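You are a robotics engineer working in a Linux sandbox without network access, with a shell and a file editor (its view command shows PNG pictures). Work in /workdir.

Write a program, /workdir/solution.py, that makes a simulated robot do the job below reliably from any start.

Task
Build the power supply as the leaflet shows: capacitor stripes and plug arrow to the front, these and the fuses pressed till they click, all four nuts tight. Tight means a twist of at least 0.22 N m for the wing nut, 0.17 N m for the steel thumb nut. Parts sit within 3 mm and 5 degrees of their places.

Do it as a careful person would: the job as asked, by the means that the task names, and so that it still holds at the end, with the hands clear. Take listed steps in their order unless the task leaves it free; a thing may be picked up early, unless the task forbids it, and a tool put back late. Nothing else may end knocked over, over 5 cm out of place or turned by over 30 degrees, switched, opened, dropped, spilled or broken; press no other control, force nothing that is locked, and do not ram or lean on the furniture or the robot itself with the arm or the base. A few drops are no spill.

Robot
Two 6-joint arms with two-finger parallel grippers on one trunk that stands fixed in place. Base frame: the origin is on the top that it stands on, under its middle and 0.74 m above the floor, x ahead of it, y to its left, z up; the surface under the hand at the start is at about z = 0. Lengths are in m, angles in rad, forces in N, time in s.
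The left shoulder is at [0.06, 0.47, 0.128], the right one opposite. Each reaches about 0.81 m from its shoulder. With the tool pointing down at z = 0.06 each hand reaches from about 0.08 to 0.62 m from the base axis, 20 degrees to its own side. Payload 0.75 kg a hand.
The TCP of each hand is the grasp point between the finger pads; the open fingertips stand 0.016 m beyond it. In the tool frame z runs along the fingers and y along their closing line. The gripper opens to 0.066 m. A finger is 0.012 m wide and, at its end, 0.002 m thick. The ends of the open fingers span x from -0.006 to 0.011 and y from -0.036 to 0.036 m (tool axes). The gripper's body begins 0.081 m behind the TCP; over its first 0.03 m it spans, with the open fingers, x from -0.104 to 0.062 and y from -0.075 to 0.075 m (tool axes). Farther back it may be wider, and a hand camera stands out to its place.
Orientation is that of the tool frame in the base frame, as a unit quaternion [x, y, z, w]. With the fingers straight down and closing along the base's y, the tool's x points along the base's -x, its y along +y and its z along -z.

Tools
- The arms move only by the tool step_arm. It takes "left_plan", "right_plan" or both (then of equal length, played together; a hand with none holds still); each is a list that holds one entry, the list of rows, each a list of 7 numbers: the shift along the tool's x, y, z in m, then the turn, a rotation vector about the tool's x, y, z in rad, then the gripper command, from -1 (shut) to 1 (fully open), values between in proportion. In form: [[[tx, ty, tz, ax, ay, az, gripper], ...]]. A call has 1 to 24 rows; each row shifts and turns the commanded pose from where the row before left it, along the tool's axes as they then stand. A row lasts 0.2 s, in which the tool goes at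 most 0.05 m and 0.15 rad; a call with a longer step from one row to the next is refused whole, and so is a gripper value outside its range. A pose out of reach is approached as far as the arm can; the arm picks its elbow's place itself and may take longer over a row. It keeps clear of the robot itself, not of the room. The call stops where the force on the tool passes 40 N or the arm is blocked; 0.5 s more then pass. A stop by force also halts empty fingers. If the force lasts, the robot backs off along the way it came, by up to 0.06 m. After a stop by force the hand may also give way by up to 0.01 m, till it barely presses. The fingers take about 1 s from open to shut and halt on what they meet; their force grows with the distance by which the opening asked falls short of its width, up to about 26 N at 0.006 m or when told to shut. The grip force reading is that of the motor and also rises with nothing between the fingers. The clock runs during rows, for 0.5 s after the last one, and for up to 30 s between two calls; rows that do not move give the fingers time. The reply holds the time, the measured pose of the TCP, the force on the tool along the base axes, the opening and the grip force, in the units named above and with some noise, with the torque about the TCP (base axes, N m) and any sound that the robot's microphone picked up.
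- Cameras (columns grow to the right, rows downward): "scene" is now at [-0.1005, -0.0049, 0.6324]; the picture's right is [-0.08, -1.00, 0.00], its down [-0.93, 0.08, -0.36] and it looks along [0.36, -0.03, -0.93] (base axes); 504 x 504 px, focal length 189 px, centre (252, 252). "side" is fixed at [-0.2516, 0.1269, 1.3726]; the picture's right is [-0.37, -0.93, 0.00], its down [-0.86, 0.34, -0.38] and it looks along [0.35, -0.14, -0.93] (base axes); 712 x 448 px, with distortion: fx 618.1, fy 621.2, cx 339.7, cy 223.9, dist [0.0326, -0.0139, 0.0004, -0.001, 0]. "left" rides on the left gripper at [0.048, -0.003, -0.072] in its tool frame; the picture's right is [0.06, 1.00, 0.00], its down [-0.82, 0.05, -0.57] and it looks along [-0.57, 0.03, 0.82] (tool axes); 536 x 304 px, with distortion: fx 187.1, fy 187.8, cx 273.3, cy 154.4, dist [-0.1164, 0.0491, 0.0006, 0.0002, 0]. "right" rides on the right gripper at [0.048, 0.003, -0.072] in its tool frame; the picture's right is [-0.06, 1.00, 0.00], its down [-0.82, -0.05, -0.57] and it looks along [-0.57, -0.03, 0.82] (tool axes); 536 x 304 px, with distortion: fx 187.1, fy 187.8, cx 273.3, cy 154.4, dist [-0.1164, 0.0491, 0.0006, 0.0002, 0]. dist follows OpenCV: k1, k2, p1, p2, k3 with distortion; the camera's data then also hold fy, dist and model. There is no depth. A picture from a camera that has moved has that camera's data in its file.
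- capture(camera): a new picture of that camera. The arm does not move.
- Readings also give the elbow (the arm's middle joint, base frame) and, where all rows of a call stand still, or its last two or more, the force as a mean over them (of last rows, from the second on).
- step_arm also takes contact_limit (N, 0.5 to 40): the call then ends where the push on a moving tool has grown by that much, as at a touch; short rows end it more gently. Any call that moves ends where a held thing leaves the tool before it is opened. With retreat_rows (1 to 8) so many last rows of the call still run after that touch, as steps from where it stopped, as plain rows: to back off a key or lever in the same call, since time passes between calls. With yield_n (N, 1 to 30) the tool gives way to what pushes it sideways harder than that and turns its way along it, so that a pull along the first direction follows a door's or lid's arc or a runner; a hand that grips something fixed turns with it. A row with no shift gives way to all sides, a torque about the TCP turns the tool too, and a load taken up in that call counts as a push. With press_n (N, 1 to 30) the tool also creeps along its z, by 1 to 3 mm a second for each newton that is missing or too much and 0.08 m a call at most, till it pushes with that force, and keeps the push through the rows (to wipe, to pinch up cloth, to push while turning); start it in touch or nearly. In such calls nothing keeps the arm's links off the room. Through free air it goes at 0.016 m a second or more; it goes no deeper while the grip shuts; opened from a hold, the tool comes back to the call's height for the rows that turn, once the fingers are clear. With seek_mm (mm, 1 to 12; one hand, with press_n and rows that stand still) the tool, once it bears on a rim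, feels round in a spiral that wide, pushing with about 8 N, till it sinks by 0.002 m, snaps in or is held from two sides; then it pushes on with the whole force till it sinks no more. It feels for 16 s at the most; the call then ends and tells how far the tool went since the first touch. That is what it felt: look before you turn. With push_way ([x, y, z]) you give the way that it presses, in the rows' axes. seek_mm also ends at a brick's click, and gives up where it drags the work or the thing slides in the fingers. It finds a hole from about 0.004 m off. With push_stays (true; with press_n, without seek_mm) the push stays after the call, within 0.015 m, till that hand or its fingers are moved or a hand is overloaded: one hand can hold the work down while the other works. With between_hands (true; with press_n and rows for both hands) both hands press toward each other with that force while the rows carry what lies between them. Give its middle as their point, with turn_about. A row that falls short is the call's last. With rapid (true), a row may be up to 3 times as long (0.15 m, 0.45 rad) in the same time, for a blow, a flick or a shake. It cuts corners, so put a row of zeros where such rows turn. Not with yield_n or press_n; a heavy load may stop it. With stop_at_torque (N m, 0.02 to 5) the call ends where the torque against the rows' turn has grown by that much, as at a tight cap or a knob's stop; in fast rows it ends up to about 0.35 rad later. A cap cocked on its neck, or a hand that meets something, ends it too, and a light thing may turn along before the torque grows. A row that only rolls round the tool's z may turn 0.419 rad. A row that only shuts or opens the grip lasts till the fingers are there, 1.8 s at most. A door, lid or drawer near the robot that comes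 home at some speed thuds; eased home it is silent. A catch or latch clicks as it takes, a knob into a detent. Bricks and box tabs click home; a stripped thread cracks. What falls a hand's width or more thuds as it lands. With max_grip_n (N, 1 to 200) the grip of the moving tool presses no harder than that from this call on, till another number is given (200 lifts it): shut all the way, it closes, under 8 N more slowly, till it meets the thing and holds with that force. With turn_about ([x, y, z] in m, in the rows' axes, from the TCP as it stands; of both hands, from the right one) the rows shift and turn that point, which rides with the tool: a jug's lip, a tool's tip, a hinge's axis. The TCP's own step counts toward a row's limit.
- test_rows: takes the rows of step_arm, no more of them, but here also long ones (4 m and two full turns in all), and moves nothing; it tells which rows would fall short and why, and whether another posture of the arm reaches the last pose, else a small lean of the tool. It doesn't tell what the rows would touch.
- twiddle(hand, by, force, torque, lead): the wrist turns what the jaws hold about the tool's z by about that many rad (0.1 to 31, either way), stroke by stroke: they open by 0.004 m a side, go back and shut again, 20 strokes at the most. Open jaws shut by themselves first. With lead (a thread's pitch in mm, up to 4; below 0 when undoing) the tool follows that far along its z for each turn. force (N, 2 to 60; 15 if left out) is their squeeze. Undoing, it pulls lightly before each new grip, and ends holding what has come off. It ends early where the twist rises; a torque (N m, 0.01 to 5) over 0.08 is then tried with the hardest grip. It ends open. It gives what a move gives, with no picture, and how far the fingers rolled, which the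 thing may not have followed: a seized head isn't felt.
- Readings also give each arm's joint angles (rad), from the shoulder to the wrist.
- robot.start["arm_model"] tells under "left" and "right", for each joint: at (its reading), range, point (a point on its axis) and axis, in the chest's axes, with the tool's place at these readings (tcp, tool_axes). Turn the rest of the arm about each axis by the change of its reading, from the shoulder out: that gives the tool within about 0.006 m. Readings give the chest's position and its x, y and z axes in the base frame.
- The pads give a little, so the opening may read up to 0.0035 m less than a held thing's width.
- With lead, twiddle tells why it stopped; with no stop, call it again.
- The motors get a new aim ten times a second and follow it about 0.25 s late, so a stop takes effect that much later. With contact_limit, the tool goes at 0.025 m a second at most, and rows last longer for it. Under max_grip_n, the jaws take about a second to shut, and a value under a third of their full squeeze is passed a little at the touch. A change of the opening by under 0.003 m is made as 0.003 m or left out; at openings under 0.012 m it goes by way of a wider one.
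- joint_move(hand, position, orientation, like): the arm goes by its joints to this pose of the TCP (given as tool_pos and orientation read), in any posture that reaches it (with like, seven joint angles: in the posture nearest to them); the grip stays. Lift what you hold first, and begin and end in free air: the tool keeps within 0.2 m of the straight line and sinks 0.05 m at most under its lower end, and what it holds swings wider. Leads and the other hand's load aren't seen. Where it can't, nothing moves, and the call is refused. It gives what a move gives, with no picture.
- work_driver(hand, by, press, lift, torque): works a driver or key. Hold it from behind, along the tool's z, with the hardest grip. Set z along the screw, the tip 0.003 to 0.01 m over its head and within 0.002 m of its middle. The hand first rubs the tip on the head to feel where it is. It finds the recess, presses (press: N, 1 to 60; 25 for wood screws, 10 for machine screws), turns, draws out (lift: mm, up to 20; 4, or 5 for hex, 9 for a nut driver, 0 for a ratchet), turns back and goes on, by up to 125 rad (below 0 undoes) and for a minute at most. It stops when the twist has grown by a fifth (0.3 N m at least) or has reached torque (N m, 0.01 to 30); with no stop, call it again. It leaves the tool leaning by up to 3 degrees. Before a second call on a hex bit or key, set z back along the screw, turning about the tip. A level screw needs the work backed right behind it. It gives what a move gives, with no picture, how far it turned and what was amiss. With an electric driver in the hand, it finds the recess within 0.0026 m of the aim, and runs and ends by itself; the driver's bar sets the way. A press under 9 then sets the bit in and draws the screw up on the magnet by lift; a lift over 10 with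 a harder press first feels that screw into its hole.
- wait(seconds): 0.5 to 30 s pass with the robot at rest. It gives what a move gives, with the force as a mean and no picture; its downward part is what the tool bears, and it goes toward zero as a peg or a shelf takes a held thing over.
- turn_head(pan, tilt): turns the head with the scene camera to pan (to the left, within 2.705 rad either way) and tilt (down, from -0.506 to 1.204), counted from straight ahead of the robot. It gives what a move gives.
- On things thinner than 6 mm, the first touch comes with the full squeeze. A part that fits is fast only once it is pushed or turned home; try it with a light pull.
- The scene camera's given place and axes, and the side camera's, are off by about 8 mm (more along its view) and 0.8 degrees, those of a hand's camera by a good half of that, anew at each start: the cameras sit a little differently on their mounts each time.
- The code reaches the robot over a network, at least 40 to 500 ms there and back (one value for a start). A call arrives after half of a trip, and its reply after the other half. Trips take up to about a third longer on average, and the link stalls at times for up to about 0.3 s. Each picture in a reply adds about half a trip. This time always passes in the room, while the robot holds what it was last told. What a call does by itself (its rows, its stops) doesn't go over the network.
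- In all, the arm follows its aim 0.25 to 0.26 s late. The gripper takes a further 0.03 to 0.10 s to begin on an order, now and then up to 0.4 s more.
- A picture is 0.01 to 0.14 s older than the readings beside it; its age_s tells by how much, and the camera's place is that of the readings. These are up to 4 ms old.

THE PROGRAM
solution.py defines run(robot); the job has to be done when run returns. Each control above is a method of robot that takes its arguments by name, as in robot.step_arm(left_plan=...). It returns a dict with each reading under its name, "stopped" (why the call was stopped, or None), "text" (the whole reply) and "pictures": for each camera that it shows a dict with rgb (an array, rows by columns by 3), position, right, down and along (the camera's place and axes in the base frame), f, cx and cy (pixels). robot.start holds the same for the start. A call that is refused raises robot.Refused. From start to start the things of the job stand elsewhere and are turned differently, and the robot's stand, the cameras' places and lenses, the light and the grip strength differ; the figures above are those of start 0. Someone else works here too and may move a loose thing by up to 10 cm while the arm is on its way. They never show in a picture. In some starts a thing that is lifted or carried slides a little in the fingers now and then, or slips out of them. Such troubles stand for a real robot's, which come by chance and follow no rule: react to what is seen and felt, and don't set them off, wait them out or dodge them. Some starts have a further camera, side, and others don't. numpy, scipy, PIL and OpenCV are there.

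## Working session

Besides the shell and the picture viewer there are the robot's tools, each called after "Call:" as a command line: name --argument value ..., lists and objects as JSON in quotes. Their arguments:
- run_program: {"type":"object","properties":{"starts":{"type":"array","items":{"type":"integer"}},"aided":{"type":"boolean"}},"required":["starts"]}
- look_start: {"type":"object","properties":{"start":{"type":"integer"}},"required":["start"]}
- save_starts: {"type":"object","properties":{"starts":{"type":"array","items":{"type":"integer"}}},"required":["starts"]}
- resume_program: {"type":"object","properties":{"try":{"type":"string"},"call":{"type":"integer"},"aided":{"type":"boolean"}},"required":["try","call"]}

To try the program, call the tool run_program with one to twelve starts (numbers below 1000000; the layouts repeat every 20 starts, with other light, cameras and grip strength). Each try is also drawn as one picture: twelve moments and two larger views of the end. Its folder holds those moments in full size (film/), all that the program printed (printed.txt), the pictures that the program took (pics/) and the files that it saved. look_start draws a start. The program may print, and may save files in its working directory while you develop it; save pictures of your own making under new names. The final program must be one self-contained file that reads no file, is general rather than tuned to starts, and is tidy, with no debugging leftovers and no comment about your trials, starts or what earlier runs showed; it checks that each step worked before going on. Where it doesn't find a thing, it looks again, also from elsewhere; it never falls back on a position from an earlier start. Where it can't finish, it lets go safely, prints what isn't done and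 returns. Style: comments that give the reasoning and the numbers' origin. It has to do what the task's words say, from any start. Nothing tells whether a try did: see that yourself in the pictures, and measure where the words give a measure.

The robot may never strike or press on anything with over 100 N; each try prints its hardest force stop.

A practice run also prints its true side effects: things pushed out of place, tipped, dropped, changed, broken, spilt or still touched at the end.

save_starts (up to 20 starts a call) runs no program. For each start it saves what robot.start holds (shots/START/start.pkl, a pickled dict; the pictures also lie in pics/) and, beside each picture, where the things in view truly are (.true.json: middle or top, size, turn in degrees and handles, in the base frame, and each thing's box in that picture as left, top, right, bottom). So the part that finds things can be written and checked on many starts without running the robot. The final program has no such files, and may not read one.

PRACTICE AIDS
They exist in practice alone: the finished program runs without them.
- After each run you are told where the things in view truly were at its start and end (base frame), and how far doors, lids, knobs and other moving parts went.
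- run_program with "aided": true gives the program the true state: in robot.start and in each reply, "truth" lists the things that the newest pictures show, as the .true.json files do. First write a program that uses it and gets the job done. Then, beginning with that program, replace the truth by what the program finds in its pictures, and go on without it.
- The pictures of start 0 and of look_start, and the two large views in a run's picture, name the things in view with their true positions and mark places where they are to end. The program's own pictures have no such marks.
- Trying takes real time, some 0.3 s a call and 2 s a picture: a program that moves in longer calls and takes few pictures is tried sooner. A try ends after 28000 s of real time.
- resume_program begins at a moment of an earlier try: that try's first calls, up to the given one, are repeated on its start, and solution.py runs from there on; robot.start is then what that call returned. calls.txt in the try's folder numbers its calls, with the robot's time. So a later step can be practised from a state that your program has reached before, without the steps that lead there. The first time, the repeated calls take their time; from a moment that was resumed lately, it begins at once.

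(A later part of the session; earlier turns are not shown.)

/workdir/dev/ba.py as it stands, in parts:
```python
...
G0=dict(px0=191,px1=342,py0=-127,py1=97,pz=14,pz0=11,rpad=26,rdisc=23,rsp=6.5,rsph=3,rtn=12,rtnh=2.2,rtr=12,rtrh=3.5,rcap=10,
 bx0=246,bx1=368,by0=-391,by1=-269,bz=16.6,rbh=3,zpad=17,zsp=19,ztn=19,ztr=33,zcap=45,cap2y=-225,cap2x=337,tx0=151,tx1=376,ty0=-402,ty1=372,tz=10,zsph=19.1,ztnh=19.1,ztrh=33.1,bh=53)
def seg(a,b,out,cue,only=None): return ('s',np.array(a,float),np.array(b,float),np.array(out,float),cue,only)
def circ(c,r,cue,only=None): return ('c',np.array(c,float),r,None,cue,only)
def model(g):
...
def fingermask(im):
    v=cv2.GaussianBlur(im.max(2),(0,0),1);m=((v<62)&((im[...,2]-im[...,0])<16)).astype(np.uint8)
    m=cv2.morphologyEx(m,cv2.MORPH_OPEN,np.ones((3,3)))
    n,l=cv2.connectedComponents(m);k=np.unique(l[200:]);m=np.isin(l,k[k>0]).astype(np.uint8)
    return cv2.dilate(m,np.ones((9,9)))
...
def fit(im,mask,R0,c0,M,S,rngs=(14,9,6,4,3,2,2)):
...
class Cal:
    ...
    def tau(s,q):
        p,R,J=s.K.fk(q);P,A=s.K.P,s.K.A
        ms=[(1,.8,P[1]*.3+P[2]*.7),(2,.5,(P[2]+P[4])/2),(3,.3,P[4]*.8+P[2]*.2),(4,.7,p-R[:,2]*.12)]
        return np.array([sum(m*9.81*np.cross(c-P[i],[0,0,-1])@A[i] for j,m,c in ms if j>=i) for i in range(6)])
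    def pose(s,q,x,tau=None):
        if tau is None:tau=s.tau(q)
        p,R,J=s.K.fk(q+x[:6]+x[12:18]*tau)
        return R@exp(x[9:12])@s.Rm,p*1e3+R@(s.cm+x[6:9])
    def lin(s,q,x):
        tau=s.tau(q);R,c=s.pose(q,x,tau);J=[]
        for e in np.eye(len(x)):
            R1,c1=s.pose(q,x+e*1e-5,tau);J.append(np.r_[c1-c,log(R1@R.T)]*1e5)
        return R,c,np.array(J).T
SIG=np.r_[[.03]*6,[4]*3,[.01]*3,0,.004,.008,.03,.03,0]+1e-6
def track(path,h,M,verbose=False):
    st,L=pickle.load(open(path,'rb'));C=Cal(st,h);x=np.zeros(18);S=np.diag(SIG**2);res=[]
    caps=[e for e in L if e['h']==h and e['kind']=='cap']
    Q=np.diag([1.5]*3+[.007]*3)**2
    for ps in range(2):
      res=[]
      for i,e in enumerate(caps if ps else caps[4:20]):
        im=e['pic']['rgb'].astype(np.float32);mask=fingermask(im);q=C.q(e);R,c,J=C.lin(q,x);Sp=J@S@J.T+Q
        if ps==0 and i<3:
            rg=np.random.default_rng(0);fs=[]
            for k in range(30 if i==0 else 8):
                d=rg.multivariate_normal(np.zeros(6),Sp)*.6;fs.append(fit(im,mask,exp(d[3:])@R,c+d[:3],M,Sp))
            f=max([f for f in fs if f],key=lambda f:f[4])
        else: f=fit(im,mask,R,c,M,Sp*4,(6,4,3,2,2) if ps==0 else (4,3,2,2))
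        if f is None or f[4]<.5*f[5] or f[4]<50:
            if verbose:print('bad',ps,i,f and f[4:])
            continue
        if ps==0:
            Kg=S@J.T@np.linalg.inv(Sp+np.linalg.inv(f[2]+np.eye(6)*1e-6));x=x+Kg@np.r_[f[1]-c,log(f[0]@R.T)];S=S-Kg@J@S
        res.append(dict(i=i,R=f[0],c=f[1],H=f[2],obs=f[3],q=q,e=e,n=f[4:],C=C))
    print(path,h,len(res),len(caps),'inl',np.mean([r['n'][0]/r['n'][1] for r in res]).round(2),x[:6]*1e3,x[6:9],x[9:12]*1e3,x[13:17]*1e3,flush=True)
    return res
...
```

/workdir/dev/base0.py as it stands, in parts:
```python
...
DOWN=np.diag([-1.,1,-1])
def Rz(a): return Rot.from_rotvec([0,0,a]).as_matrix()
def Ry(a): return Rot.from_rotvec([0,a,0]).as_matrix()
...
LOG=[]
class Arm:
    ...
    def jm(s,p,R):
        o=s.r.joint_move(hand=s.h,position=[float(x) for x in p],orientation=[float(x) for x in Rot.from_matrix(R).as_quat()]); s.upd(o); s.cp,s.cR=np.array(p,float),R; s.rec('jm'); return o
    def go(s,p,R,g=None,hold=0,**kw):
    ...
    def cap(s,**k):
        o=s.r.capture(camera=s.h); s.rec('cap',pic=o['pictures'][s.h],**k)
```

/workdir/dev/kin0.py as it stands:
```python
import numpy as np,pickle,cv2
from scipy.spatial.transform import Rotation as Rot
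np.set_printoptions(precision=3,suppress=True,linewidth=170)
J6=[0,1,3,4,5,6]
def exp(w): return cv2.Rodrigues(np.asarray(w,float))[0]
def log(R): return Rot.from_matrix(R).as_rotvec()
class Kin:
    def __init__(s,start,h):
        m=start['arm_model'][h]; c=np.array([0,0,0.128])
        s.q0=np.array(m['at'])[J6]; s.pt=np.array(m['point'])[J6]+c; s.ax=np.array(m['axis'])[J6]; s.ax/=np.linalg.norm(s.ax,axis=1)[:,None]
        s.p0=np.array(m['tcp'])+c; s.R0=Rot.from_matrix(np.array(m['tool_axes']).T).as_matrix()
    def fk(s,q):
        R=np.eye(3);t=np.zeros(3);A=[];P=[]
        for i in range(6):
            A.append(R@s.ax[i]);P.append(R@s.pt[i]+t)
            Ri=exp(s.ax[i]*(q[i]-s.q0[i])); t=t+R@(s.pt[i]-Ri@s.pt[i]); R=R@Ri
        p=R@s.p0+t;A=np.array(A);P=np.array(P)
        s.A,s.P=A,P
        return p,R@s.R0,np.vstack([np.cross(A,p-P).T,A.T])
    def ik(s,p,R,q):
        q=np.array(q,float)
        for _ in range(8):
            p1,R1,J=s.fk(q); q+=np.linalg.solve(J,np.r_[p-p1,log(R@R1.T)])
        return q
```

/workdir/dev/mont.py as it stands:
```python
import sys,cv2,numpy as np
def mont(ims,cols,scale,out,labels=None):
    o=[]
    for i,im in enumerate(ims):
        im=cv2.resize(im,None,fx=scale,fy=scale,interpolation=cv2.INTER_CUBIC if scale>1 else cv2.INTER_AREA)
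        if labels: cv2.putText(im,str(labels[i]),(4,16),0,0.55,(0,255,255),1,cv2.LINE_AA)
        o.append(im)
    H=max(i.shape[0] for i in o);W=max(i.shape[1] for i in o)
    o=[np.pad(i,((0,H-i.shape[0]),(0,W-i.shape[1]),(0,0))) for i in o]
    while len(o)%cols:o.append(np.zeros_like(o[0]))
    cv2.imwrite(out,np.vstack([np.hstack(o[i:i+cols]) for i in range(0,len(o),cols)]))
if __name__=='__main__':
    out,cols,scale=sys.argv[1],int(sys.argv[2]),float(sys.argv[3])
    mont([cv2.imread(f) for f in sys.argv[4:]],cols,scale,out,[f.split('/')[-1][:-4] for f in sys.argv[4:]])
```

```bash
cd /workdir
cat dev/base0.py dev/kin0.py > solution.py; cat >> solution.py <<'EOF'
def run(robot):
    A={h:Arm(robot,h) for h in('left','right')}
    for h,sg in(('left',1),('right',-1)):
        o=A[h].jm([0.27,sg*0.27,0.2],DOWN)
    def look(a,t,yaw,tilt,z,back=0.0):
        R=Rz(yaw)@Ry(-tilt)@DOWN
        cam=R@[0.048,0,-0.072]; d=R@[-0.33,0,0.944]
        p=np.array([0,0,z])+cam; p=p+d*(t[2]-p[2])/d[2]
        p=np.array([t[0]-p[0],t[1]-p[1],z])
        a.go([*a.cp[:2],max(a.cp[2],0.1)],a.cR)
        a.go([*p[:2],max(z,0.1)],R); a.go(p,R,hold=2); a.cap(tag='geo')
    for h,sg in(('left',1),('right',-1)):
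        a=A[h];K=Kin(robot.start,h)
        a.go([0.27,sg*0.03,0.16],DOWN,hold=2)
        for g in(-1,-0.5,0,0.5,1):
            a.go(a.cp,a.cR,g,hold=1); a.cap(tag='finger')
        for y,yaw,tl in((.06,.6,-.2),(.1,-.6,0),(.15,0,-.3),(.2,-1.3,-.2),(.25,.5,0),(.2,0,.2)):
            a.go([.27,sg*y,.14],Rz(sg*yaw)@Ry(-tl)@DOWN,hold=2);a.cap(tag='rand')
        if h=='left':
            V=[((.268,.195,.015),0,0,.068),((.268,.195,.015),-1.5,0,.05),((.268,.195,.015),-1.5,.5,.05),((.268,.195,.015),0,.5,.065),((.203,.153,.02),0,.5,.06),
               ((.327,.153,.015),-.8,.6,.05),((.227,.057,.03),-1.5,.5,.065),((.303,.057,.03),-1.2,.5,.06),((.303,.057,.03),0,.2,.085),((.227,.057,.03),0,.4,.085),((.212,0,.02),-.5,.3,.09),((.212,0,.02),0,0,.07)]
        else:
            V=[((.183,-.29,.015),0,0,.05),((.183,-.33,.015),0,.4,.055),((.2,-.3,.015),-1.4,.4,.055),((.2,-.3,.015),-1.4,0,.055),((.215,-.323,.02),0,0,.06),((.27,-.33,.02),0,.4,.06),((.283,-.33,.02),0,0,.06),
               ((.283,-.32,.02),-1.5,0,.075),((.29,-.32,.02),-1.5,.55,.075),((.335,-.33,.02),0,-.4,.08),((.335,-.33,.02),-2,0,.08),((.337,-.2,.02),0,.5,.06),((.185,-.2,.015),0,.45,.05),
               ((.212,-.106,.025),1.2,.4,.06),((.318,-.106,.025),0,.35,.075),((.212,-.106,.025),0,.5,.07),((.318,0,.025),.5,.3,.065),((.212,0,.025),1.2,.2,.07)]
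        for v in V: look(a,*v)
        a.go([*a.cp[:2],.12],a.cR)
        c=np.array([0.265,0.02 if h=='left' else -0.053,0.10])
        a.jm(c,DOWN)
        q=K.ik(c,DOWN,np.array(a.o[h+'_joint angles'])[J6])
        st=np.array([1,3,2,1.5,1.5,1.5])*1e-3
        for k in [*range(1,9),*range(7,-9,-1),*range(-7,9),0]:
            p,R,_=K.fk(q+k*st); a.go(p,R); LOG[-1]['tag']='step'
        a.go(c,Rz(sg*-1.57)@DOWN,g=-1)
        for i,z in enumerate((.06,.05,.04,.035,.03,.025,.02,.015,.01,.005,0,-.01,0,.01,.02,.03,.04,.05,.06)):
            a.go([*c[:2],z],a.cR,hold=3);LOG[-1]['tag']='press';a.cap(tag='press')
        a.go([*c[:2],.15],a.cR)
        a.go([0.27,sg*0.27,0.2],DOWN)
    pickle.dump((robot.start,LOG),open('log.pkl','wb'))
EOF
```

```text
(no output)
```

Call:
run_program --starts '[1,3,4]' --aided true

```text
start 1: the program ran to its end; ended at 409 s after 336 calls; force stops 2, the hardest at 47 N; side effects: none; picture: runs/006_start1/film.png
truly, at the start (base frame, m): red rubber pad middle [0.327, 0.235, 0.016], turned -90.0 degrees; ring transformer middle [0.203, 0.24, 0.019], turned -90.0 degrees; clamp disc middle [0.32, 0.323, 0.016], turned -90.0 degrees; red rubber pad middle [0.327, 0.153, 0.016], turned -90.0 degrees; ring transformer middle [0.203, 0.153, 0.019], turned -90.0 degrees; clamp disc middle [0.21, 0.323, 0.016], turned -90.0 degrees; white spacer middle [0.28, -0.175, 0.012], turned -90.0 degrees; white spacer middle [0.235, -0.175, 0.012], turned -90.0 degrees; white spacer middle [0.28, -0.223, 0.012], turned -90.0 degrees; white spacer middle [0.235, -0.223, 0.012], turned -90.0 degrees; regulator board middle [0.307, -0.33, 0.031], turned -90.0 degrees; wing nut middle [0.268, 0.277, 0.014], turned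 -78.0 degrees; wing nut middle [0.268, 0.195, 0.014], turned -103.0 degrees; steel thumb nut middle [0.185, -0.173, 0.012], turned -90.0 degrees; steel thumb nut middle [0.185, -0.227, 0.012], turned -90.0 degrees; blue capacitor middle [0.337, -0.173, 0.025], turned -55.0 degrees
truly, at the end (base frame, m): red rubber pad middle [0.327, 0.235, 0.016], turned -90.0 degrees; ring transformer middle [0.203, 0.24, 0.019], turned -90.0 degrees; clamp disc middle [0.32, 0.323, 0.016], turned -90.0 degrees; red rubber pad middle [0.327, 0.153, 0.016], turned -90.0 degrees; ring transformer middle [0.203, 0.153, 0.019], turned -90.0 degrees; clamp disc middle [0.21, 0.323, 0.016], turned -90.0 degrees; white spacer middle [0.28, -0.175, 0.012], turned -90.0 degrees; white spacer middle [0.235, -0.175, 0.012], turned -90.0 degrees; white spacer middle [0.28, -0.223, 0.012], turned -90.0 degrees; white spacer middle [0.235, -0.223, 0.012], turned -90.0 degrees; regulator board middle [0.307, -0.33, 0.031], turned -90.0 degrees; wing nut middle [0.268, 0.277, 0.014], turned -78.0 degrees; wing nut middle [0.268, 0.195, 0.014], turned -103.0 degrees; steel thumb nut middle [0.185, -0.173, 0.012], turned -90.0 degrees; steel thumb nut middle [0.185, -0.227, 0.012], turned -90.0 degrees; blue capacitor middle [0.337, -0.173, 0.025], turned -55.0 degrees
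left go [0.265 0.02  0.005] stopped stopped in row 3 (left hand): the force on the tool passed its limit at 45 N (the readings are from after the stop); the commanded pose is now the measured one
right go [ 0.265 -0.053  0.01 ] stopped stopped in row 3 (right hand): the force on the tool passed its limit at 47 N (the readings are from after the stop); the commanded pose is now the measured one

start 3: the program ran to its end; ended at 404 s after 336 calls; force stops 2, the hardest at 47 N; side effects: none; picture: runs/006_start3/film.png
truly, at the start (base frame, m): red rubber pad middle [0.327, 0.235, 0.016], turned -90.0 degrees; ring transformer middle [0.203, 0.24, 0.019], turned -90.0 degrees; clamp disc middle [0.32, 0.323, 0.016], turned -90.0 degrees; red rubber pad middle [0.327, 0.153, 0.016], turned -90.0 degrees; ring transformer middle [0.203, 0.153, 0.019], turned -90.0 degrees; clamp disc middle [0.21, 0.323, 0.016], turned -90.0 degrees; white spacer middle [0.28, -0.175, 0.012], turned -90.0 degrees; white spacer middle [0.235, -0.175, 0.012], turned -90.0 degrees; white spacer middle [0.28, -0.223, 0.012], turned -90.0 degrees; white spacer middle [0.235, -0.223, 0.012], turned -90.0 degrees; regulator board middle [0.307, -0.33, 0.031], turned -90.0 degrees; wing nut middle [0.268, 0.277, 0.014], turned -78.0 degrees; wing nut middle [0.268, 0.195, 0.014], turned -103.0 degrees; steel thumb nut middle [0.185, -0.173, 0.012], turned -90.0 degrees; steel thumb nut middle [0.185, -0.227, 0.012], turned -90.0 degrees; blue capacitor middle [0.337, -0.173, 0.025], turned -55.0 degrees
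truly, at the end (base frame, m): red rubber pad middle [0.327, 0.235, 0.016], turned -90.0 degrees; ring transformer middle [0.203, 0.24, 0.019], turned -90.0 degrees; clamp disc middle [0.32, 0.323, 0.016], turned -90.0 degrees; red rubber pad middle [0.327, 0.153, 0.016], turned -90.0 degrees; ring transformer middle [0.203, 0.153, 0.019], turned -90.0 degrees; clamp disc middle [0.21, 0.323, 0.016], turned -90.0 degrees; white spacer middle [0.28, -0.175, 0.012], turned -90.0 degrees; white spacer middle [0.235, -0.175, 0.012], turned -90.0 degrees; white spacer middle [0.28, -0.223, 0.012], turned -90.0 degrees; white spacer middle [0.235, -0.223, 0.012], turned -90.0 degrees; regulator board middle [0.307, -0.33, 0.031], turned -90.0 degrees; wing nut middle [0.268, 0.277, 0.014], turned -78.0 degrees; wing nut middle [0.268, 0.195, 0.014], turned -103.0 degrees; steel thumb nut middle [0.185, -0.173, 0.012], turned -90.0 degrees; steel thumb nut middle [0.185, -0.227, 0.012], turned -90.0 degrees; blue capacitor middle [0.338, -0.172, 0.025], turned -54.0 degrees
left go [0.265 0.02  0.01 ] stopped stopped in row 3 (left hand): the force on the tool passed its limit at 44 N (the readings are from after the stop); the commanded pose is now the measured one
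right go [ 0.265 -0.053  0.01 ] stopped stopped in row 3 (right hand): the force on the tool passed its limit at 47 N (the readings are from after the stop); the commanded pose is now the measured one

start 4: the program ran to its end; ended at 364 s after 336 calls; force stops 2, the hardest at 49 N; side effects: none; picture: runs/006_start4/film.png
truly, at the start (base frame, m): red rubber pad middle [0.327, 0.235, 0.016], turned -90.0 degrees; ring transformer middle [0.203, 0.24, 0.019], turned -90.0 degrees; clamp disc middle [0.32, 0.323, 0.016], turned -90.0 degrees; red rubber pad middle [0.327, 0.153, 0.016], turned -90.0 degrees; ring transformer middle [0.203, 0.153, 0.019], turned -90.0 degrees; clamp disc middle [0.21, 0.323, 0.016], turned -90.0 degrees; white spacer middle [0.28, -0.175, 0.012], turned -90.0 degrees; white spacer middle [0.235, -0.175, 0.012], turned -90.0 degrees; white spacer middle [0.28, -0.223, 0.012], turned -90.0 degrees; white spacer middle [0.235, -0.223, 0.012], turned -90.0 degrees; regulator board middle [0.307, -0.33, 0.031], turned -90.0 degrees; wing nut middle [0.268, 0.277, 0.014], turned -78.0 degrees; wing nut middle [0.268, 0.195, 0.014], turned -103.0 degrees; steel thumb nut middle [0.185, -0.173, 0.012], turned -90.0 degrees; steel thumb nut middle [0.185, -0.227, 0.012], turned -90.0 degrees; blue capacitor middle [0.337, -0.173, 0.025], turned -55.0 degrees
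truly, at the end (base frame, m): red rubber pad middle [0.327, 0.235, 0.016], turned -90.0 degrees; ring transformer middle [0.203, 0.24, 0.019], turned -90.0 degrees; clamp disc middle [0.32, 0.323, 0.016], turned -90.0 degrees; red rubber pad middle [0.327, 0.153, 0.016], turned -90.0 degrees; ring transformer middle [0.203, 0.153, 0.019], turned -90.0 degrees; clamp disc middle [0.21, 0.323, 0.016], turned -90.0 degrees; white spacer middle [0.28, -0.175, 0.012], turned -90.0 degrees; white spacer middle [0.235, -0.175, 0.012], turned -90.0 degrees; white spacer middle [0.28, -0.223, 0.012], turned -90.0 degrees; white spacer middle [0.235, -0.223, 0.012], turned -90.0 degrees; regulator board middle [0.307, -0.33, 0.031], turned -90.0 degrees; wing nut middle [0.268, 0.277, 0.014], turned -78.0 degrees; wing nut middle [0.268, 0.195, 0.014], turned -103.0 degrees; steel thumb nut middle [0.185, -0.173, 0.012], turned -90.0 degrees; steel thumb nut middle [0.185, -0.227, 0.012], turned -90.0 degrees; blue capacitor middle [0.338, -0.173, 0.025], turned -54.0 degrees
left go [0.265 0.02  0.   ] stopped stopped in row 3 (left hand): the force on the tool passed its limit at 49 N (the readings are from after the stop); the commanded pose is now the measured one
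right go [ 0.265 -0.053  0.005] stopped stopped in row 2 (right hand): the force on the tool passed its limit at 48 N (the readings are from after the stop); the commanded pose is now the measured one
```

```bash
cd /workdir && cat >> dev/kin0.py <<'EOF'
def qread(K,o,h):
    qr=np.array(o[h+'_joint angles'])[J6];p,R,J=K.fk(qr)
    e=np.r_[o[h+'_tool_pos']-p,log(Rot.from_quat(o[h+'_orientation']).as_matrix()@R.T)];W=np.diag([1/.05e-3**2]*3+[1/.6e-3**2]*3)
    return qr+np.linalg.solve(J.T@W@J+np.eye(6)/.4e-3**2,J.T@W@e)
EOF
cat > /tmp/a.py <<'EOF'
import sys;sys.path.insert(0,'/workdir/dev')
from kin0 import *
f=lambda v,d=1:' '.join(f'{x:6.{d}f}' for x in v)
st,L=pickle.load(open(f'/workdir/runs/006_start4/log.pkl','rb'));h='right'
K=Kin(st,h);q0=None
for e in L:
    if e['h']!=h or e['kind']!='go' or e.get('tag') not in('step','press'):continue
    o=e['o'];q=qread(K,o,h);qc=K.ik(e['cp'],e['cR'],q)
    if q0 is None:q0=np.array(o[h+'_joint angles'])[J6]
    if e['tag']=='step':print(f((np.array(o[h+'_joint angles'])[J6]-q0)*1e3,0),'|',f((qc-q)*1e3))
    else: print(e['cp'][2],f(np.array(o[h+'_tool_pos'])*1e3),'|',f((qc-q)*1e3),'|',f(o[h+'_contact_force']),f(o[h+'_torque'],2))
print(o['text'][-500:])
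EOF
python3 /tmp/a.py
```

```text
     0      0      0      0      0      0 |   -0.5   -4.4  -15.2   -0.7    4.1    0.3
     0      4      0      2      2      0 |    0.1   -5.4  -13.4   -1.2    3.6    1.9
     0      7      0      2      4      0 |    1.4   -5.4  -11.1    0.1    3.8    3.5
     0      9      0      4      5      0 |    2.8   -5.0   -9.4    0.4    3.8    4.6
     0     11      0      6      5      0 |    3.9   -3.3   -7.2    0.0    5.2    6.3
     4     14      0      6      9      1 |    1.5   -3.3   -5.3    1.1    3.1    6.7
     6     18      2      6     12     13 |   -0.1   -3.8   -4.3    2.4    1.2   -4.0
     6     23      2      6     16     13 |    1.1   -5.6   -2.5    3.8   -1.0   -2.4
     6     23      2      9     17     12 |   -0.5   -9.6   -4.9   -1.3   -3.2   -3.1
     6     23      2      9     16     12 |   -1.6  -13.0   -6.5   -2.5   -3.0   -4.6
     6     23      2      6     10      7 |   -2.5  -15.6   -8.6   -0.6    0.7   -0.4
     6     23      2      6     12      5 |   -3.5  -18.7  -10.4   -2.1   -2.2    0.1
     6     23      2      6      7      3 |   -3.1  -21.1  -12.8   -3.3    0.2   -0.3
     2     23      2      4      7      1 |   -1.0  -24.4  -14.9   -3.5   -1.1    0.4
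     2     23      0      0      2      1 |   -1.7  -27.6  -15.3   -0.3    2.4   -0.8
     0     23     -4      0      4      0 |   -0.9  -30.7  -13.2   -2.3   -1.1   -1.6
     0     21     -7     -3      5      0 |   -1.2  -32.1  -12.3   -0.6   -3.1   -2.5
     0     14     -7     -5     -5      0 |   -3.5  -27.3  -14.2   -0.5    5.0   -4.6
    -1     14     -7     -5     -3      0 |   -2.5  -30.7  -15.9   -1.7    1.7   -5.5
    -1     14     -9     -8     -2     -2 |   -3.8  -32.9  -16.1    0.3   -1.0   -5.4
    -3      6    -12     -8     -7     -2 |   -3.0  -28.8  -15.8   -1.0    2.2   -6.3
    -5      6    -18     -8     -5     -6 |   -1.6  -32.0  -11.8   -2.8   -0.6   -4.3
    -5      4    -18    -13     -7    -11 |   -2.2  -31.8  -13.1    0.4   -1.1   -0.8
    -5      2    -25    -13     -3    -13 |   -3.8  -35.0   -8.5   -1.3   -5.6   -0.4
    -7      0    -25    -13     -9    -14 |   -1.5  -28.7   -6.4    0.5    1.7    2.2
    -7      0    -25    -12     -9     -9 |   -0.2  -25.9   -4.5    1.1    2.6   -1.5
    -5      0    -25    -12     -7     -7 |   -0.5  -22.7   -2.5    2.9    2.4   -1.8
    -5      0    -25     -6     -5     -7 |    0.4  -19.8   -0.4   -1.3    1.8    0.1
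    -5      0    -16     -6     -9     -7 |    1.0  -16.0   -7.0    0.1    7.1    1.6
    -5      0    -16     -5     -2     -7 |    1.8  -13.7   -5.9   -0.3    1.5    2.5
    -5      0    -16     -5     -2     -7 |    1.9  -10.7   -3.9    1.1    3.0    4.4
    -3      0    -16     -3     -2     -7 |    1.0   -7.4   -2.1    0.7    4.0    6.0
    -1      0    -14     -3      2      3 |   -0.2   -4.7   -1.2    1.6    2.8   -3.1
     2      0    -11     -3      2      5 |   -0.9   -2.6   -2.9    3.5    4.2   -3.5
     2      2     -5      4      2      5 |   -0.3   -0.7   -5.5   -1.5    5.9   -1.6
     2      6     -5      4      2      5 |    1.3   -1.7   -3.8   -0.1    7.2   -0.5
     4      9     -4      4      4      7 |    0.4   -1.7   -3.3    1.2    6.3   -1.0
     6     16     -4      4     12     10 |   -0.3   -6.3   -1.9    3.1   -0.1   -2.1
     6     20      0      6     12     10 |   -0.1   -6.3   -3.3    2.6    1.2   -0.7
     7     23      0      7     16     12 |    0.5   -6.3   -1.5    2.4   -1.2   -1.1
     4     23      0     -3      2      3 |   -5.6  -30.1  -17.3    0.3    0.8   -4.7
0.06  263.9  -53.9   56.3 |   -2.5   -7.8   -0.3    3.0   -3.2   -6.2 |    0.9    0.2    2.2  -0.04   0.08  -0.03
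0.05  264.4  -53.5   46.1 |   -1.9   -9.0    1.1    2.9   -2.0   -4.6 |    0.0    1.0    1.7  -0.06   0.02  -0.04
0.04  264.4  -52.9   37.2 |   -2.3   -8.8    4.7    2.5   -4.7   -4.2 |   -0.1    1.1    1.9  -0.10   0.07  -0.03
0.035  263.9  -53.7   32.1 |   -1.8   -6.0   -0.3    1.1   -2.2   -2.5 |    0.0    1.1    2.0  -0.08  -0.01   0.02
0.03  264.3  -53.2   30.2 |   -1.6   -2.1    4.5    1.4   -9.0   -2.5 |   -0.3    0.1   11.4  -0.14   0.07   0.00
0.025  264.7  -52.2   30.2 |   -1.0    6.5    8.0   -0.8  -13.7   -1.1 |   -1.3   -2.6   18.2  -0.19   0.05   0.02
0.02  264.9  -51.8   30.2 |   -1.0   16.6    9.5   -0.8  -19.4   -1.1 |   -2.2   -4.7   24.0  -0.37   0.07   0.01
0.015  265.5  -50.7   30.3 |   -1.2   24.8   14.3   -0.1  -25.7   -4.0 |   -3.4   -7.1   30.2  -0.53   0.13  -0.04
0.01  266.2  -49.5   30.3 |   -0.9   33.2   18.3   -0.2  -31.0   -6.1 |   -4.9  -10.0   37.6  -0.67   0.17  -0.06
0.005  264.1  -48.8   30.4 |   -5.2   42.7   21.0   -1.1  -42.9   -8.0 |   -0.2    0.7   -0.3   0.00   0.03  -0.03
0.0  265.4  -47.6   30.6 |   -4.3   51.6   25.0   -0.2  -47.0   -9.2 |   -0.1   -0.2    2.6  -0.12   0.09  -0.02
-0.01  267.1  -44.9   30.4 |   -3.9   68.6   31.9    1.1  -54.9  -11.5 |   -1.8   -4.2   18.2  -0.35   0.11  -0.03
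0.0  266.6  -45.6   30.6 |   -4.2   51.9   23.9    0.9  -33.4  -10.2 |    1.4    2.4    5.0   0.05  -0.03  -0.03
0.01  264.3  -50.9   30.4 |   -3.7   34.8   16.0    1.3  -38.2   -9.7 |    0.6    0.9   -1.6   0.10   0.00  -0.01
0.02  263.5  -53.5   34.2 |   -3.0   21.8   15.4    1.4  -42.5   -9.1 |    0.7    0.7   -3.2   0.05  -0.02  -0.01
0.03  263.9  -53.3   44.6 |   -2.1   20.1   19.3    0.9  -44.2   -7.4 |    0.2    0.7   -2.7   0.04  -0.01  -0.03
0.04  263.9  -53.6   53.6 |   -1.9   18.6   18.1    1.0  -41.7   -7.3 |   -0.4   -0.1   -2.5   0.07  -0.03  -0.02
0.05  264.4  -51.9   63.7 |   -2.5   13.8   26.3    1.0  -42.6   -7.5 |    0.3    1.6   -2.9   0.07  -0.04  -0.01
0.06  264.3  -53.4   73.4 |   -1.4   15.4   22.4    1.2  -42.6   -7.2 |   -0.2    0.5   -2.8   0.07  -0.03  -0.02
right_contact_force: [-0.2, 0.5, -2.8]
right_mean force: [-0.05, 0.43, -2.77]
right_torque: [0.07, -0.03, -0.02]
right_grip_width: 0.0
right_gripper_force: 0.0
right_joint angles: [1.115, 0.442, 0.0, 1.47, -0.002, 1.236, -0.449]
right_elbow: [0.1402, -0.306, 0.374]
right joints allow a turn about the tool's z of: [3.491, -2.618]
chest position: [0.0, 0.0001, 0.128]
chest axes: [[1.0, 0.0, 0.0], [0.0, 1.0, 0.0], [0.0, 0.0, 1.0]]
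head pan, tilt: [-0.038, 0.871]
stops so far: 2, the hardest at 49 N
```

```bash
cd /workdir && cat > /tmp/a.py <<'EOF'
import sys;sys.path.insert(0,'/workdir/dev')
from kin0 import *
f=lambda v,d=1:' '.join(f'{x:5.{d}f}' for x in v)
for s in(4,3):
  st,L=pickle.load(open(f'/workdir/runs/006_start{s}/log.pkl','rb'))
  for h in('left','right'):
    Q=np.array([np.array(e['o'][h+'_joint angles'])[J6] for e in L if e['h']==h and e['kind']=='go'])
    out=[]
    for j in range(6):
        v=np.unique(Q[:,j]);P=np.linspace(1.15e-3,3e-3,20000);a=abs(np.exp(2j*np.pi*v[None]/P[:,None]).mean(1));out.append((round(P[a.argmax()]*1e3,4).item(),round(a.max(),2).item()))
    print(s,h,out)
for s,h in((3,'left'),(1,'right')):
  st,L=pickle.load(open(f'/workdir/runs/006_start{s}/log.pkl','rb'))
  K=Kin(st,h);q0=None
  for e in L:
    if e['h']!=h or e['kind']!='go' or e.get('tag') not in('step',):continue
    o=e['o'];q=qread(K,o,h);qc=K.ik(e['cp'],e['cR'],q)
    if q0 is None:q0=q;p0=np.array(o[h+'_tool_pos'])
    print(f((q-q0)*1e3,1),'|',f((qc-q)*1e3,0),'|',f((o[h+'_tool_pos']-e['cp'])*1e3));q0=q
  print()
EOF
python3 /tmp/a.py
```

```text
4 left [(2.3407, 0.52), (2.3425, 0.41), (2.3422, 0.52), (2.3412, 0.6), (2.3407, 0.54), (2.3414, 0.62)]
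4 right [(2.3417, 0.52), (2.341, 0.54), (2.3413, 0.53), (2.3417, 0.58), (1.7455, 0.55), (2.3417, 0.53)]
3 left [(2.3429, 0.6), (2.3418, 0.54), (2.3411, 0.49), (2.3409, 0.54), (2.3411, 0.58), (1.7454, 0.52)]
3 right [(1.7455, 0.51), (2.3424, 0.49), (2.3413, 0.53), (2.3424, 0.54), (2.3424, 0.53), (2.3418, 0.52)]
  0.0   0.0   0.0   0.0   0.0   0.0 |     2   -20    -5     2     2     1 |   0.7   2.0 -11.2
  2.5  -0.1   2.6  -0.6   0.3   4.2 |     1   -17    -5     4     3    -2 |   0.5   1.8  -9.9
  0.1   0.2   2.2   5.6   0.2  -0.3 |     2   -14    -5    -0     4    -0 |   0.3   1.4  -8.5
 -0.1  -0.1   2.7   3.0   2.6   0.4 |     3   -11    -6    -2     3     1 |   0.4   1.7  -7.2
  0.3  -0.1   5.0   0.2  -1.1  -0.5 |     3    -8    -9    -0     6     3 |   0.9   2.1  -6.5
  2.2   0.1   0.3   0.5   0.7   1.3 |     2    -5    -7     1     7     3 |   0.8   1.3  -4.6
  0.4   3.9   0.5   1.2   2.9   2.0 |     3    -6    -6     1     5     3 |   1.1   1.4  -4.6
  1.2   3.6   1.0   0.0   1.7   1.8 |     3    -7    -5     2     5     2 |   1.3   1.3  -4.6
  0.4   1.2  -0.5   0.3   6.5   0.1 |     1   -11    -6     1    -3     1 |  -0.5   2.8  -7.0
 -0.2   0.1   0.3  -0.4  -3.6  -0.0 |     0   -14    -9    -0    -1    -1 |  -1.2   2.9  -9.2
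  0.3   0.3  -0.3   0.9   0.2   0.0 |    -1   -17   -10    -3    -3    -2 |  -2.6   3.3 -11.2
  0.4  -0.2  -3.3  -1.6  -0.1  -0.4 |    -2   -20    -9    -3    -4    -3 |  -3.2   3.0 -12.3
 -1.2  -0.2  -0.2  -0.3  -3.3  -1.7 |    -2   -23   -11    -4    -2    -3 |  -3.4   3.2 -14.2
 -2.4   0.1  -1.3  -1.2   0.5  -3.3 |    -1   -26   -12    -4    -4    -1 |  -3.1   4.1 -16.0
  0.1   0.2  -4.0  -6.1  -0.4   1.1 |    -2   -29   -10     0    -5    -4 |  -2.7   3.9 -17.0
  0.3   0.3  -2.6  -1.6  -6.2  -0.4 |    -3   -33    -9     0    -1    -5 |  -2.9   2.8 -18.6
 -0.0  -0.1  -2.2  -0.0   2.0  -0.0 |    -4   -35    -9    -1    -4    -6 |  -3.9   3.1 -20.0
 -0.4  -1.4  -4.7  -2.4  -0.4   0.0 |    -5   -37    -6    -0    -5    -8 |  -3.8   2.6 -20.1
 -0.9  -0.1  -0.6  -1.1  -0.4  -0.2 |    -5   -40    -7    -1    -6    -9 |  -4.2   3.0 -22.0
 -4.0  -5.3  -1.4   0.1  -1.6  -5.4 |    -2   -38    -8    -2    -6    -5 |  -3.1   3.5 -21.1
 -1.6  -3.7  -0.3  -0.2  -3.9  -8.5 |    -1   -37   -10    -4    -4     2 |  -3.0   3.3 -21.3
 -2.0  -1.1  -6.5   0.5   0.3  -3.4 |    -0   -39    -5    -6    -5     4 |  -2.6   2.6 -21.0
  0.5  -1.1  -1.5  -4.2  -0.3  -0.2 |    -2   -41    -6    -3    -7     2 |  -3.0   2.8 -22.1
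 -2.3  -7.6  -0.1   0.1  -1.1  -2.7 |    -1   -36    -8    -4    -7     3 |  -2.7   3.2 -20.4
 -0.0  -1.7   0.2  -1.9  -2.0   0.7 |     0   -32    -6    -1    -4     4 |  -1.2   2.6 -17.5
  0.0   0.0   0.0   0.0   0.0   0.0 |     1   -29    -4     1    -2     6 |  -0.1   2.2 -15.4
 -0.2   0.1  -0.1   2.0  -0.3   6.5 |     3   -26    -2     0    -0     1 |   0.8   1.5 -13.3
  2.2  -0.1   1.5  -0.2   0.4   4.1 |     1   -23    -1     2     1    -2 |   0.7   1.1 -11.6
  1.8   0.4   7.2  -0.5   0.1   2.0 |     1   -20    -6     4     2    -2 |   0.2   2.0 -11.8
  0.2  -0.3   2.1   2.1  -0.1   1.2 |     1   -17    -6     3     4    -2 |   0.6   1.9 -10.2
 -0.1   0.3   0.1   5.0   0.4  -0.3 |     3   -14    -5    -0     5    -0 |   0.8   1.1  -8.3
 -0.1  -0.4   0.3   2.4   3.1  -0.2 |     4   -11    -3    -1     3     1 |   1.2   1.1  -6.1
  3.2   1.0   2.3  -0.5   6.2   4.4 |     1    -9    -3     1    -1    -1 |   0.2   1.6  -5.1
  1.0   0.4   6.8   0.2  -1.7   1.7 |     1    -6    -8     2     2    -2 |   0.2   2.2  -5.3
  0.6   2.0   0.8   1.2   0.3   0.1 |     2    -5    -7     2     3    -0 |   0.7   1.8  -4.4
  2.0   7.4   0.3  -0.0   3.0   1.3 |     1    -9    -5     4     1    -0 |   0.5   1.7  -6.1
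  0.2   0.7  -0.6   1.7   0.7  -0.0 |     2    -7    -2     4     2     2 |   1.2   1.0  -4.1
  3.9   2.2   5.7  -0.2   0.0   3.4 |    -1    -6    -6     5     4    -0 |  -0.1   1.3  -4.8
 -0.5   4.2   1.8   2.6   4.3   0.3 |     0    -8    -6     4     1     1 |   0.1   2.0  -5.3
  0.1   0.5   2.7   1.7  -0.5  -0.1 |     1    -5    -7     4     3     2 |   0.6   1.8  -4.3
 -3.1   0.1  -7.0  -5.9  -7.5  -3.3 |    -4   -29   -16    -2    -2    -6 |  -4.4   4.1 -18.8

  0.0   0.0   0.0   0.0   0.0   0.0 |    -0    -3   -14     2     2    -1 |  -1.3  -3.4  -5.2
 -0.1   2.8   0.2   0.2  -0.6  -0.0 |     1    -3   -12     4     4     0 |  -0.2  -2.9  -4.7
 -0.0   2.7  -0.3   0.3   0.4  -0.0 |     2    -2   -10     5     5     2 |   0.8  -2.4  -3.8
  0.7   5.3   3.4   1.2   2.3   3.5 |     2    -5   -11     5     4    -0 |   0.7  -3.1  -5.3
  0.9   0.6   0.1   0.3  -0.1   0.2 |     2    -2    -9     6     6     1 |   1.4  -2.3  -3.6
  0.4   6.2   0.1   4.6   4.4  -0.3 |     3    -6    -7     3     3     3 |   1.0  -2.4  -4.5
  0.4   1.6  -0.1   0.4   0.4   0.1 |     3    -4    -5     4     4     4 |   1.8  -1.8  -3.3
  0.2   6.2  -0.2   5.4   3.5   0.2 |     4    -7    -3     0     2     6 |   1.5  -1.5  -4.2
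  2.7  -0.5   0.4  -3.0   3.1   5.2 |     1   -10    -5     2    -3    -1 |  -0.5  -2.5  -5.9
  0.1  -0.2   0.0   0.5  -6.4  -0.0 |    -1   -13    -7    -0     2    -2 |  -1.2  -1.9  -7.8
 -0.1  -0.1   0.1  -0.0   2.7  -0.0 |    -2   -16    -9    -2    -2    -4 |  -2.5  -2.9  -9.6
 -0.1   0.4  -2.2  -5.3   1.7   1.2 |    -2   -19    -9     2    -5    -7 |  -2.5  -3.7 -11.2
 -1.1   0.1   0.3   1.9  -5.3  -3.9 |    -2   -22   -11    -1    -1    -4 |  -3.1  -3.4 -13.3
  0.5   0.4  -6.8  -1.7   0.2   0.3 |    -4   -25    -7    -1    -3    -6 |  -3.3  -2.3 -13.6
 -0.2  -0.1   0.1  -1.9  -0.1   0.1 |    -5   -28    -9    -1    -4    -8 |  -4.0  -3.0 -15.5
 -3.3   0.1  -0.9  -0.2  -2.3  -3.1 |    -2   -31   -10    -2    -4    -6 |  -3.3  -3.5 -17.3
 -0.6  -0.7   0.7  -0.5  -1.5  -8.8 |    -3   -34   -13    -3    -4     1 |  -4.1  -4.1 -19.2
 -0.6  -5.0  -5.1  -3.8  -5.1  -1.9 |    -3   -32    -9    -1     0     2 |  -3.1  -2.6 -17.5
 -0.7  -3.8   0.1  -0.2  -0.2  -0.9 |    -3   -31   -11    -2    -1     1 |  -3.8  -3.1 -17.8
 -0.7   0.4  -1.4  -5.0  -1.5  -0.4 |    -4   -34   -12     2    -1    -0 |  -3.3  -3.6 -19.6
 -1.2  -0.6  -5.8  -0.2   2.2  -0.4 |    -4   -37    -8     0    -5    -1 |  -3.3  -3.1 -19.6
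 -3.2  -6.8  -1.0   2.6  -4.5  -6.7 |    -1   -33    -9    -4    -2     4 |  -2.9  -2.7 -18.2
 -1.2  -0.4  -1.2  -4.5  -0.5  -2.0 |    -1   -36   -10    -1    -3     4 |  -2.5  -3.4 -19.6
 -0.1  -1.6  -5.7   0.2   2.8   0.5 |    -2   -37    -6    -2    -7     2 |  -3.0  -2.9 -19.3
  0.1  -3.6   0.6   0.1  -0.2   0.0 |    -1   -30    -5    -1    -6     4 |  -2.1  -2.4 -15.7
  0.1   0.0   0.3   1.8  -3.0   4.6 |    -0   -27    -3    -1    -1     1 |  -1.1  -1.4 -13.8
  0.3   0.1   4.6   0.1  -0.3   0.1 |     0   -24    -6     0     1     2 |  -0.7  -1.9 -13.2
  0.1  -0.0   1.7  -0.2  -0.1   0.0 |     1   -21    -6     2     2     4 |   0.2  -1.9 -11.7
  3.0  -0.9   4.2  -0.2   0.2   3.7 |    -1   -17    -8     3     4     1 |  -0.5  -1.9 -10.5
 -0.2  -0.0   0.0   4.9   4.9   0.1 |     1   -14    -6     0     0     3 |  -0.6  -1.9  -8.5
  0.1  -0.4   3.1   0.0  -3.3   0.0 |     2   -11    -7     2     5     4 |   0.4  -1.5  -7.2
  0.1   0.7  -0.4   0.3   6.5  -0.0 |     2    -9    -4     3     0     6 |   0.9  -2.0  -5.4
  0.2   0.7   0.4   2.3  -0.9   8.5 |     3    -6    -3     2     3    -1 |   1.5  -1.3  -3.8
  3.8   2.6   3.7  -0.6   2.1   5.4 |     0    -6    -5     4     2    -5 |   0.4  -1.5  -4.2
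  0.4   1.9   4.1   0.2   0.1   0.1 |     1    -5    -7     5     3    -4 |   0.7  -2.0  -4.2
  0.5   0.5   0.3   0.5   0.4   0.1 |     2    -2    -5     6     4    -2 |   1.4  -1.5  -2.6
 -0.1   6.5  -0.6   5.3   4.6   0.1 |     3    -6    -2     3     1    -1 |   1.2  -1.3  -3.4
  3.2   3.3   4.5  -0.9   0.4   4.5 |     0    -6    -5     5     2    -4 |   0.5  -1.6  -4.3
 -0.1   1.1  -0.2   0.2   2.2  -0.1 |     1    -4    -3     6     2    -2 |   1.4  -1.4  -2.8
  0.2   5.4   0.3   5.7   4.1   0.2 |     2    -7    -1     2    -1    -1 |   0.9  -1.3  -3.4
 -5.6   0.9  -7.2  -5.6 -10.4 -12.0 |    -0   -32   -10    -4    -2    -1 |  -2.8  -3.6 -17.4
```

```bash
cd /workdir
python3 - <<'EOF'
s=open('dev/ba.py').read()
s=s.replace("""        if tau is None:tau=s.tau(q)
        p,R,J=s.K.fk(q+x[:6]+x[12:18]*tau)
        return R@exp(x[9:12])@s.Rm,p*1e3+R@(s.cm+x[6:9])""","""        p,R,J=s.K.fk(q+x[:6]);B=exp(x[15:18]);b=s.K.P[1]*1e3
        return B@R@exp(x[9:12])@s.Rm,B@(p*1e3+R@(s.cm+x[6:9])-b)+b+x[12:15]""").replace("tau=s.tau(q);R,c=s.pose","tau=0;R,c=s.pose")
s=s.replace("SIG=np.r_[[.03]*6,[4]*3,[.01]*3,0,.004,.008,.03,.03,0]+1e-6","SIG=np.r_[.015,.008,.006,.04,.04,.04,4,4,6,[.006]*3,8,4,2,.006,.006,0]+1e-6")
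s=s.replace("def seg(a,b","G0.update({'px1': 342.65, 'py0': -126.56, 'py1': 96.61, 'pz': 13.99, 'rpad': 25.99, 'rdisc': 23.23, 'rsp': 6.62, 'rsph': 2.65,'rtnh': 2.43, 'rtr': 13.25, 'rtrh': 3.68, 'rcap': 9.69, 'bx0': 245.94, 'bx1': 368.21, 'by0': -391.18, 'by1': -268.89, 'bz': 16.21, 'zpad': 16.63, 'zsp': 18.81, 'ztr': 32.42, 'zcap': 44.98, 'cap2y': -227.98, 'tx1': 377.38, 'ty1': 374.69, 'tz': 13.38, 'zsph': 18.44, 'ztnh': 19.12, 'ztrh': 32.47})\ndef seg(a,b")
s=s.replace("caps if ps else caps[4:20]","caps if ps else [e for e in caps if e['tag'] in('finger','rand','geo')][4:]")
s=s.replace("""        if f is None or f[4]<.5*f[5] or f[4]<50:
""","""        if ps==1 and (f is None or f[4]<.5*f[5] or f[4]<50): f=(R,c,np.zeros((6,6)),[],1,1)
        elif f is None or f[4]<.5*f[5] or f[4]<50:
""").replace("res.append(dict(i=i,","res.append(dict(i=i,x=x,Rk=R,ck=c,").replace("Q=np.diag([1.5]*3+[.007]*3)**2","Q=np.diag([.2]*3+[.001]*3)**2")
open('dev/ba.py','w').write(s)
EOF
cat > /tmp/a.py <<'EOF'
import sys;sys.path.insert(0,'/workdir/dev')
from ba import *
from multiprocessing import Pool
from mont import mont
cv2.setNumThreads(1)
np.set_printoptions(precision=1)
M=model(G0)
keys=[(r,s,h) for r,ss in((5,(0,1,2,3)),(6,(1,3,4))) for s in ss for h in('left','right')]
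with Pool(2) as p: A=dict(zip(keys,p.starmap(track,[(f'runs/00{r}_start{s}/log.pkl',h,M) for r,s,h in keys])))
pickle.dump(A,open('/workdir/dev/A3.pkl','wb'))
for k in[(6,4,'right'),(6,1,'left')]:
  for r in A[k]:
    if r['e']['tag']=='press' and r['i']%2:
        e=r['e'];f=fit(e['pic']['rgb'].astype(np.float32),fingermask(e['pic']['rgb'].astype(np.float32)),r['Rk'],r['ck'],M,np.diag([2]*3+[.02]*3)**2,(5,3,2))
        print(e['o'][k[2]+'_contact_force'],f[1]-r['ck'],log(f[0]@r['Rk'].T)*1e3,f[4:])
up=lambda r:np.ascontiguousarray(r['e']['pic']['rgb'][::-1,::-1,::-1][70:,90:440])
rs=[r for r in A[6,4,'right'] if r['e']['tag']=='geo']
mont([up(r) for r in rs[:9]],3,1.85,'/tmp/a.png',range(9));mont([up(r) for r in rs[9:]],3,1.85,'/tmp/b.png',range(9,18))
rs=[r for r in A[6,4,'left'] if r['e']['tag']=='geo']
mont([up(r) for r in rs[1:10]],3,1.85,'/tmp/c.png',range(1,10))
EOF
export OMP_NUM_THREADS=1 OPENBLAS_NUM_THREADS=1; time python3 /tmp/a.py
```

```text
runs/005_start1/log.pkl left 59 59 inl 0.98 [-9.9 -7.4 -0.7 39.3 36.4 58.6] [ 2.9  0.5 -0.5] [ 1.6 -3.2 -1.7] [3057.7 -669.9   -3.3    5.7]
runs/005_start0/log.pkl left 59 59 inl 0.94 [-13.8   3.9  -6.7  39.8 -38.1 -35.2] [ 2.6  3.9 -3.4] [ 5.6 -0.7  1.6] [ 931.3 -509.2   -4.1   -2.2]
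runs/005_start1/log.pkl right 59 59 inl 0.95 [-16.3  -6.3   4.1  52.7 -48.1 -24.8] [-6.3  5.3  0.6] [ 5.7 -1.4 -4.4] [-1073.9   -10.1     2.4     4.1]
runs/005_start0/log.pkl right 59 59 inl 0.95 [  4.2   0.8  -0.6 -13.  -19.3   5.9] [-3.9 -0.6  2.3] [-6.3  3.8  0.7] [ 875.7 -257.1    2.3   -1.1]
runs/005_start2/log.pkl left 59 59 inl 0.99 [  4.4   5.4  -2.4 -20.3   8.2  42.1] [ 2.2 -2.3 -5.6] [-2.  -4.8 -1.6] [-764.2  -58.9    0.9   -1.4]
runs/005_start3/log.pkl left 59 59 inl 0.98 [  8.2  -3.1  -3.4 -25.5  -5.4 -28.6] [-1.4  0.9  9.4] [ 6.  -2.   0.5] [-636.8 -102.5    1.7    3.9]
runs/005_start2/log.pkl right 59 59 inl 0.95 [ 12.8  -5.8   0.3 -38.2 -32.3  28.5] [0.4 0.2 0. ] [-7.4  2.   0.7] [2069.9  269.3   -3.     6.9]
runs/005_start3/log.pkl right 59 59 inl 0.94 [-3.3 -1.9  1.4 12.8 19.7 13.4] [ 2.5 -2.7 -6.7] [-5.5 -6.3  0.4] [-853.1  373.2    1.7    2.1]
runs/006_start1/log.pkl left 42 42 inl 0.97 [-9.  -7.   0.3 38.2 35.3 59.4] [ 3.   0.6 -0.2] [ 1.8 -3.4 -1.4] [3086.  -204.    -4.6    6.6]
runs/006_start3/log.pkl left 42 42 inl 0.94 [  8.   -4.   -2.7 -26.2  -5.7 -28.6] [-1.3  1.   9.2] [ 6.4 -2.1  0.8] [-925.9  119.     2.3    5.7]
runs/006_start1/log.pkl right 48 48 inl 0.98 [-15.2  -5.   -0.7  51.3 -45.  -25.5] [-6.4  5.4  0.7] [ 5.8 -0.5 -2.4] [-1615.7  -345.3     2.4     5.6]
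runs/006_start3/log.pkl right 48 48 inl 0.98 [-3.  -1.8  0.6 12.2 20.9 12.8] [ 2.4 -2.8 -6.8] [-6.  -6.3  1.5] [-426.1  405.9    1.6    3.5]
runs/006_start4/log.pkl left 42 42 inl 0.97 [-10.2  -5.2  -1.5  28.4 -35.8 -64.4] [ 0.8 -0.1  1.5] [9.4 4.4 0.9] [681.9 -50.8  -0.2   5.1]
runs/006_start4/log.pkl right 48 48 inl 0.97 [-4.7  0.3 -1.7 15.2 12.4 19. ] [ 2.2 -0.7  2.5] [ 4.5 -9.7  1.3] [-298.3  273.3   -1.1    0.9]
[0.9, 0.2, 2.2] [-0.3 -0.3 -0.2] [ 1.3 -3.7  0.9] (np.int64(74), 74)
[-0.1, 1.1, 1.9] [ 0.  -0.1 -0.1] [ 1.3 -1.6  0.6] (np.int64(62), 62)
[-0.3, 0.1, 11.4] [ 0.2 -0.2 -0.3] [ 1.6 -1.8  1.8] (np.int64(57), 57)
[-2.2, -4.7, 24.0] [ 0.1 -0.2 -0.3] [ 1.8 -2.   1.9] (np.int64(57), 57)
[-4.9, -10.0, 37.6] [-0.  -0.1 -0.2] [ 0.9 -2.1  0.2] (np.int64(59), 59)
[-0.1, -0.2, 2.6] [-0.1 -0.1 -0.2] [ 0.6 -1.8 -0.2] (np.int64(60), 60)
[1.4, 2.4, 5.0] [-0.2 -0.2 -0.5] [ 1.3 -2.5  1.1] (np.int64(63), 63)
[0.7, 0.7, -3.2] [-0.1 -0.2 -0.3] [ 1.1 -2.1  0.4] (np.int64(61), 61)
[-0.4, -0.1, -2.5] [-0.9 -0.4 -0.5] [ 2.5 -6.4  1.7] (np.int64(74), 74)
[-0.2, 0.5, -2.8] [-1.2 -0.4  0. ] [ 0.3 -5.1 -0. ] (np.int64(85), 85)
[0.4, -0.8, 2.7] [ 0.5 -0.3  0.2] [2.8 2.3 0.6] (np.int64(127), 132)
[0.4, 0.4, 1.2] [ 0.8 -0.3 -0.3] [ 1.6  1.3 -0.8] (np.int64(85), 86)
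[0.0, -1.2, 1.3] [ 0.7 -0.3 -0.3] [ 1.4  1.6 -1.3] (np.int64(81), 82)
[-3.6, 7.8, 18.9] [ 0.5 -0.2 -0.1] [ 1.3  1.4 -2. ] (np.int64(82), 83)
[-5.3, 11.7, 32.1] [0.5 0.2 0.1] [1.7 2.  0. ] (np.int64(80), 81)
[1.3, -0.2, 1.8] [ 0.3 -0.2 -0.2] [ 2.   1.  -0.2] (np.int64(86), 89)
[0.7, -2.2, 7.2] [ 0.2 -0.4  0.1] [3.9 1.9 1.1] (np.int64(84), 89)
[0.0, -0.3, -2.2] [0.2 0.1 0.3] [3.4 3.  1.3] (np.int64(92), 95)
[1.1, -0.5, -2.1] [-0.   0.3  0.2] [1.9 1.1 1.4] (np.int64(136), 148)
[0.8, 0.2, -3.1] [0.  0.2 0.2] [2.3 1.9 1.4] (np.int64(141), 149)
real	1m57.558s
user	2m20.031s
sys	0m2.603s
```

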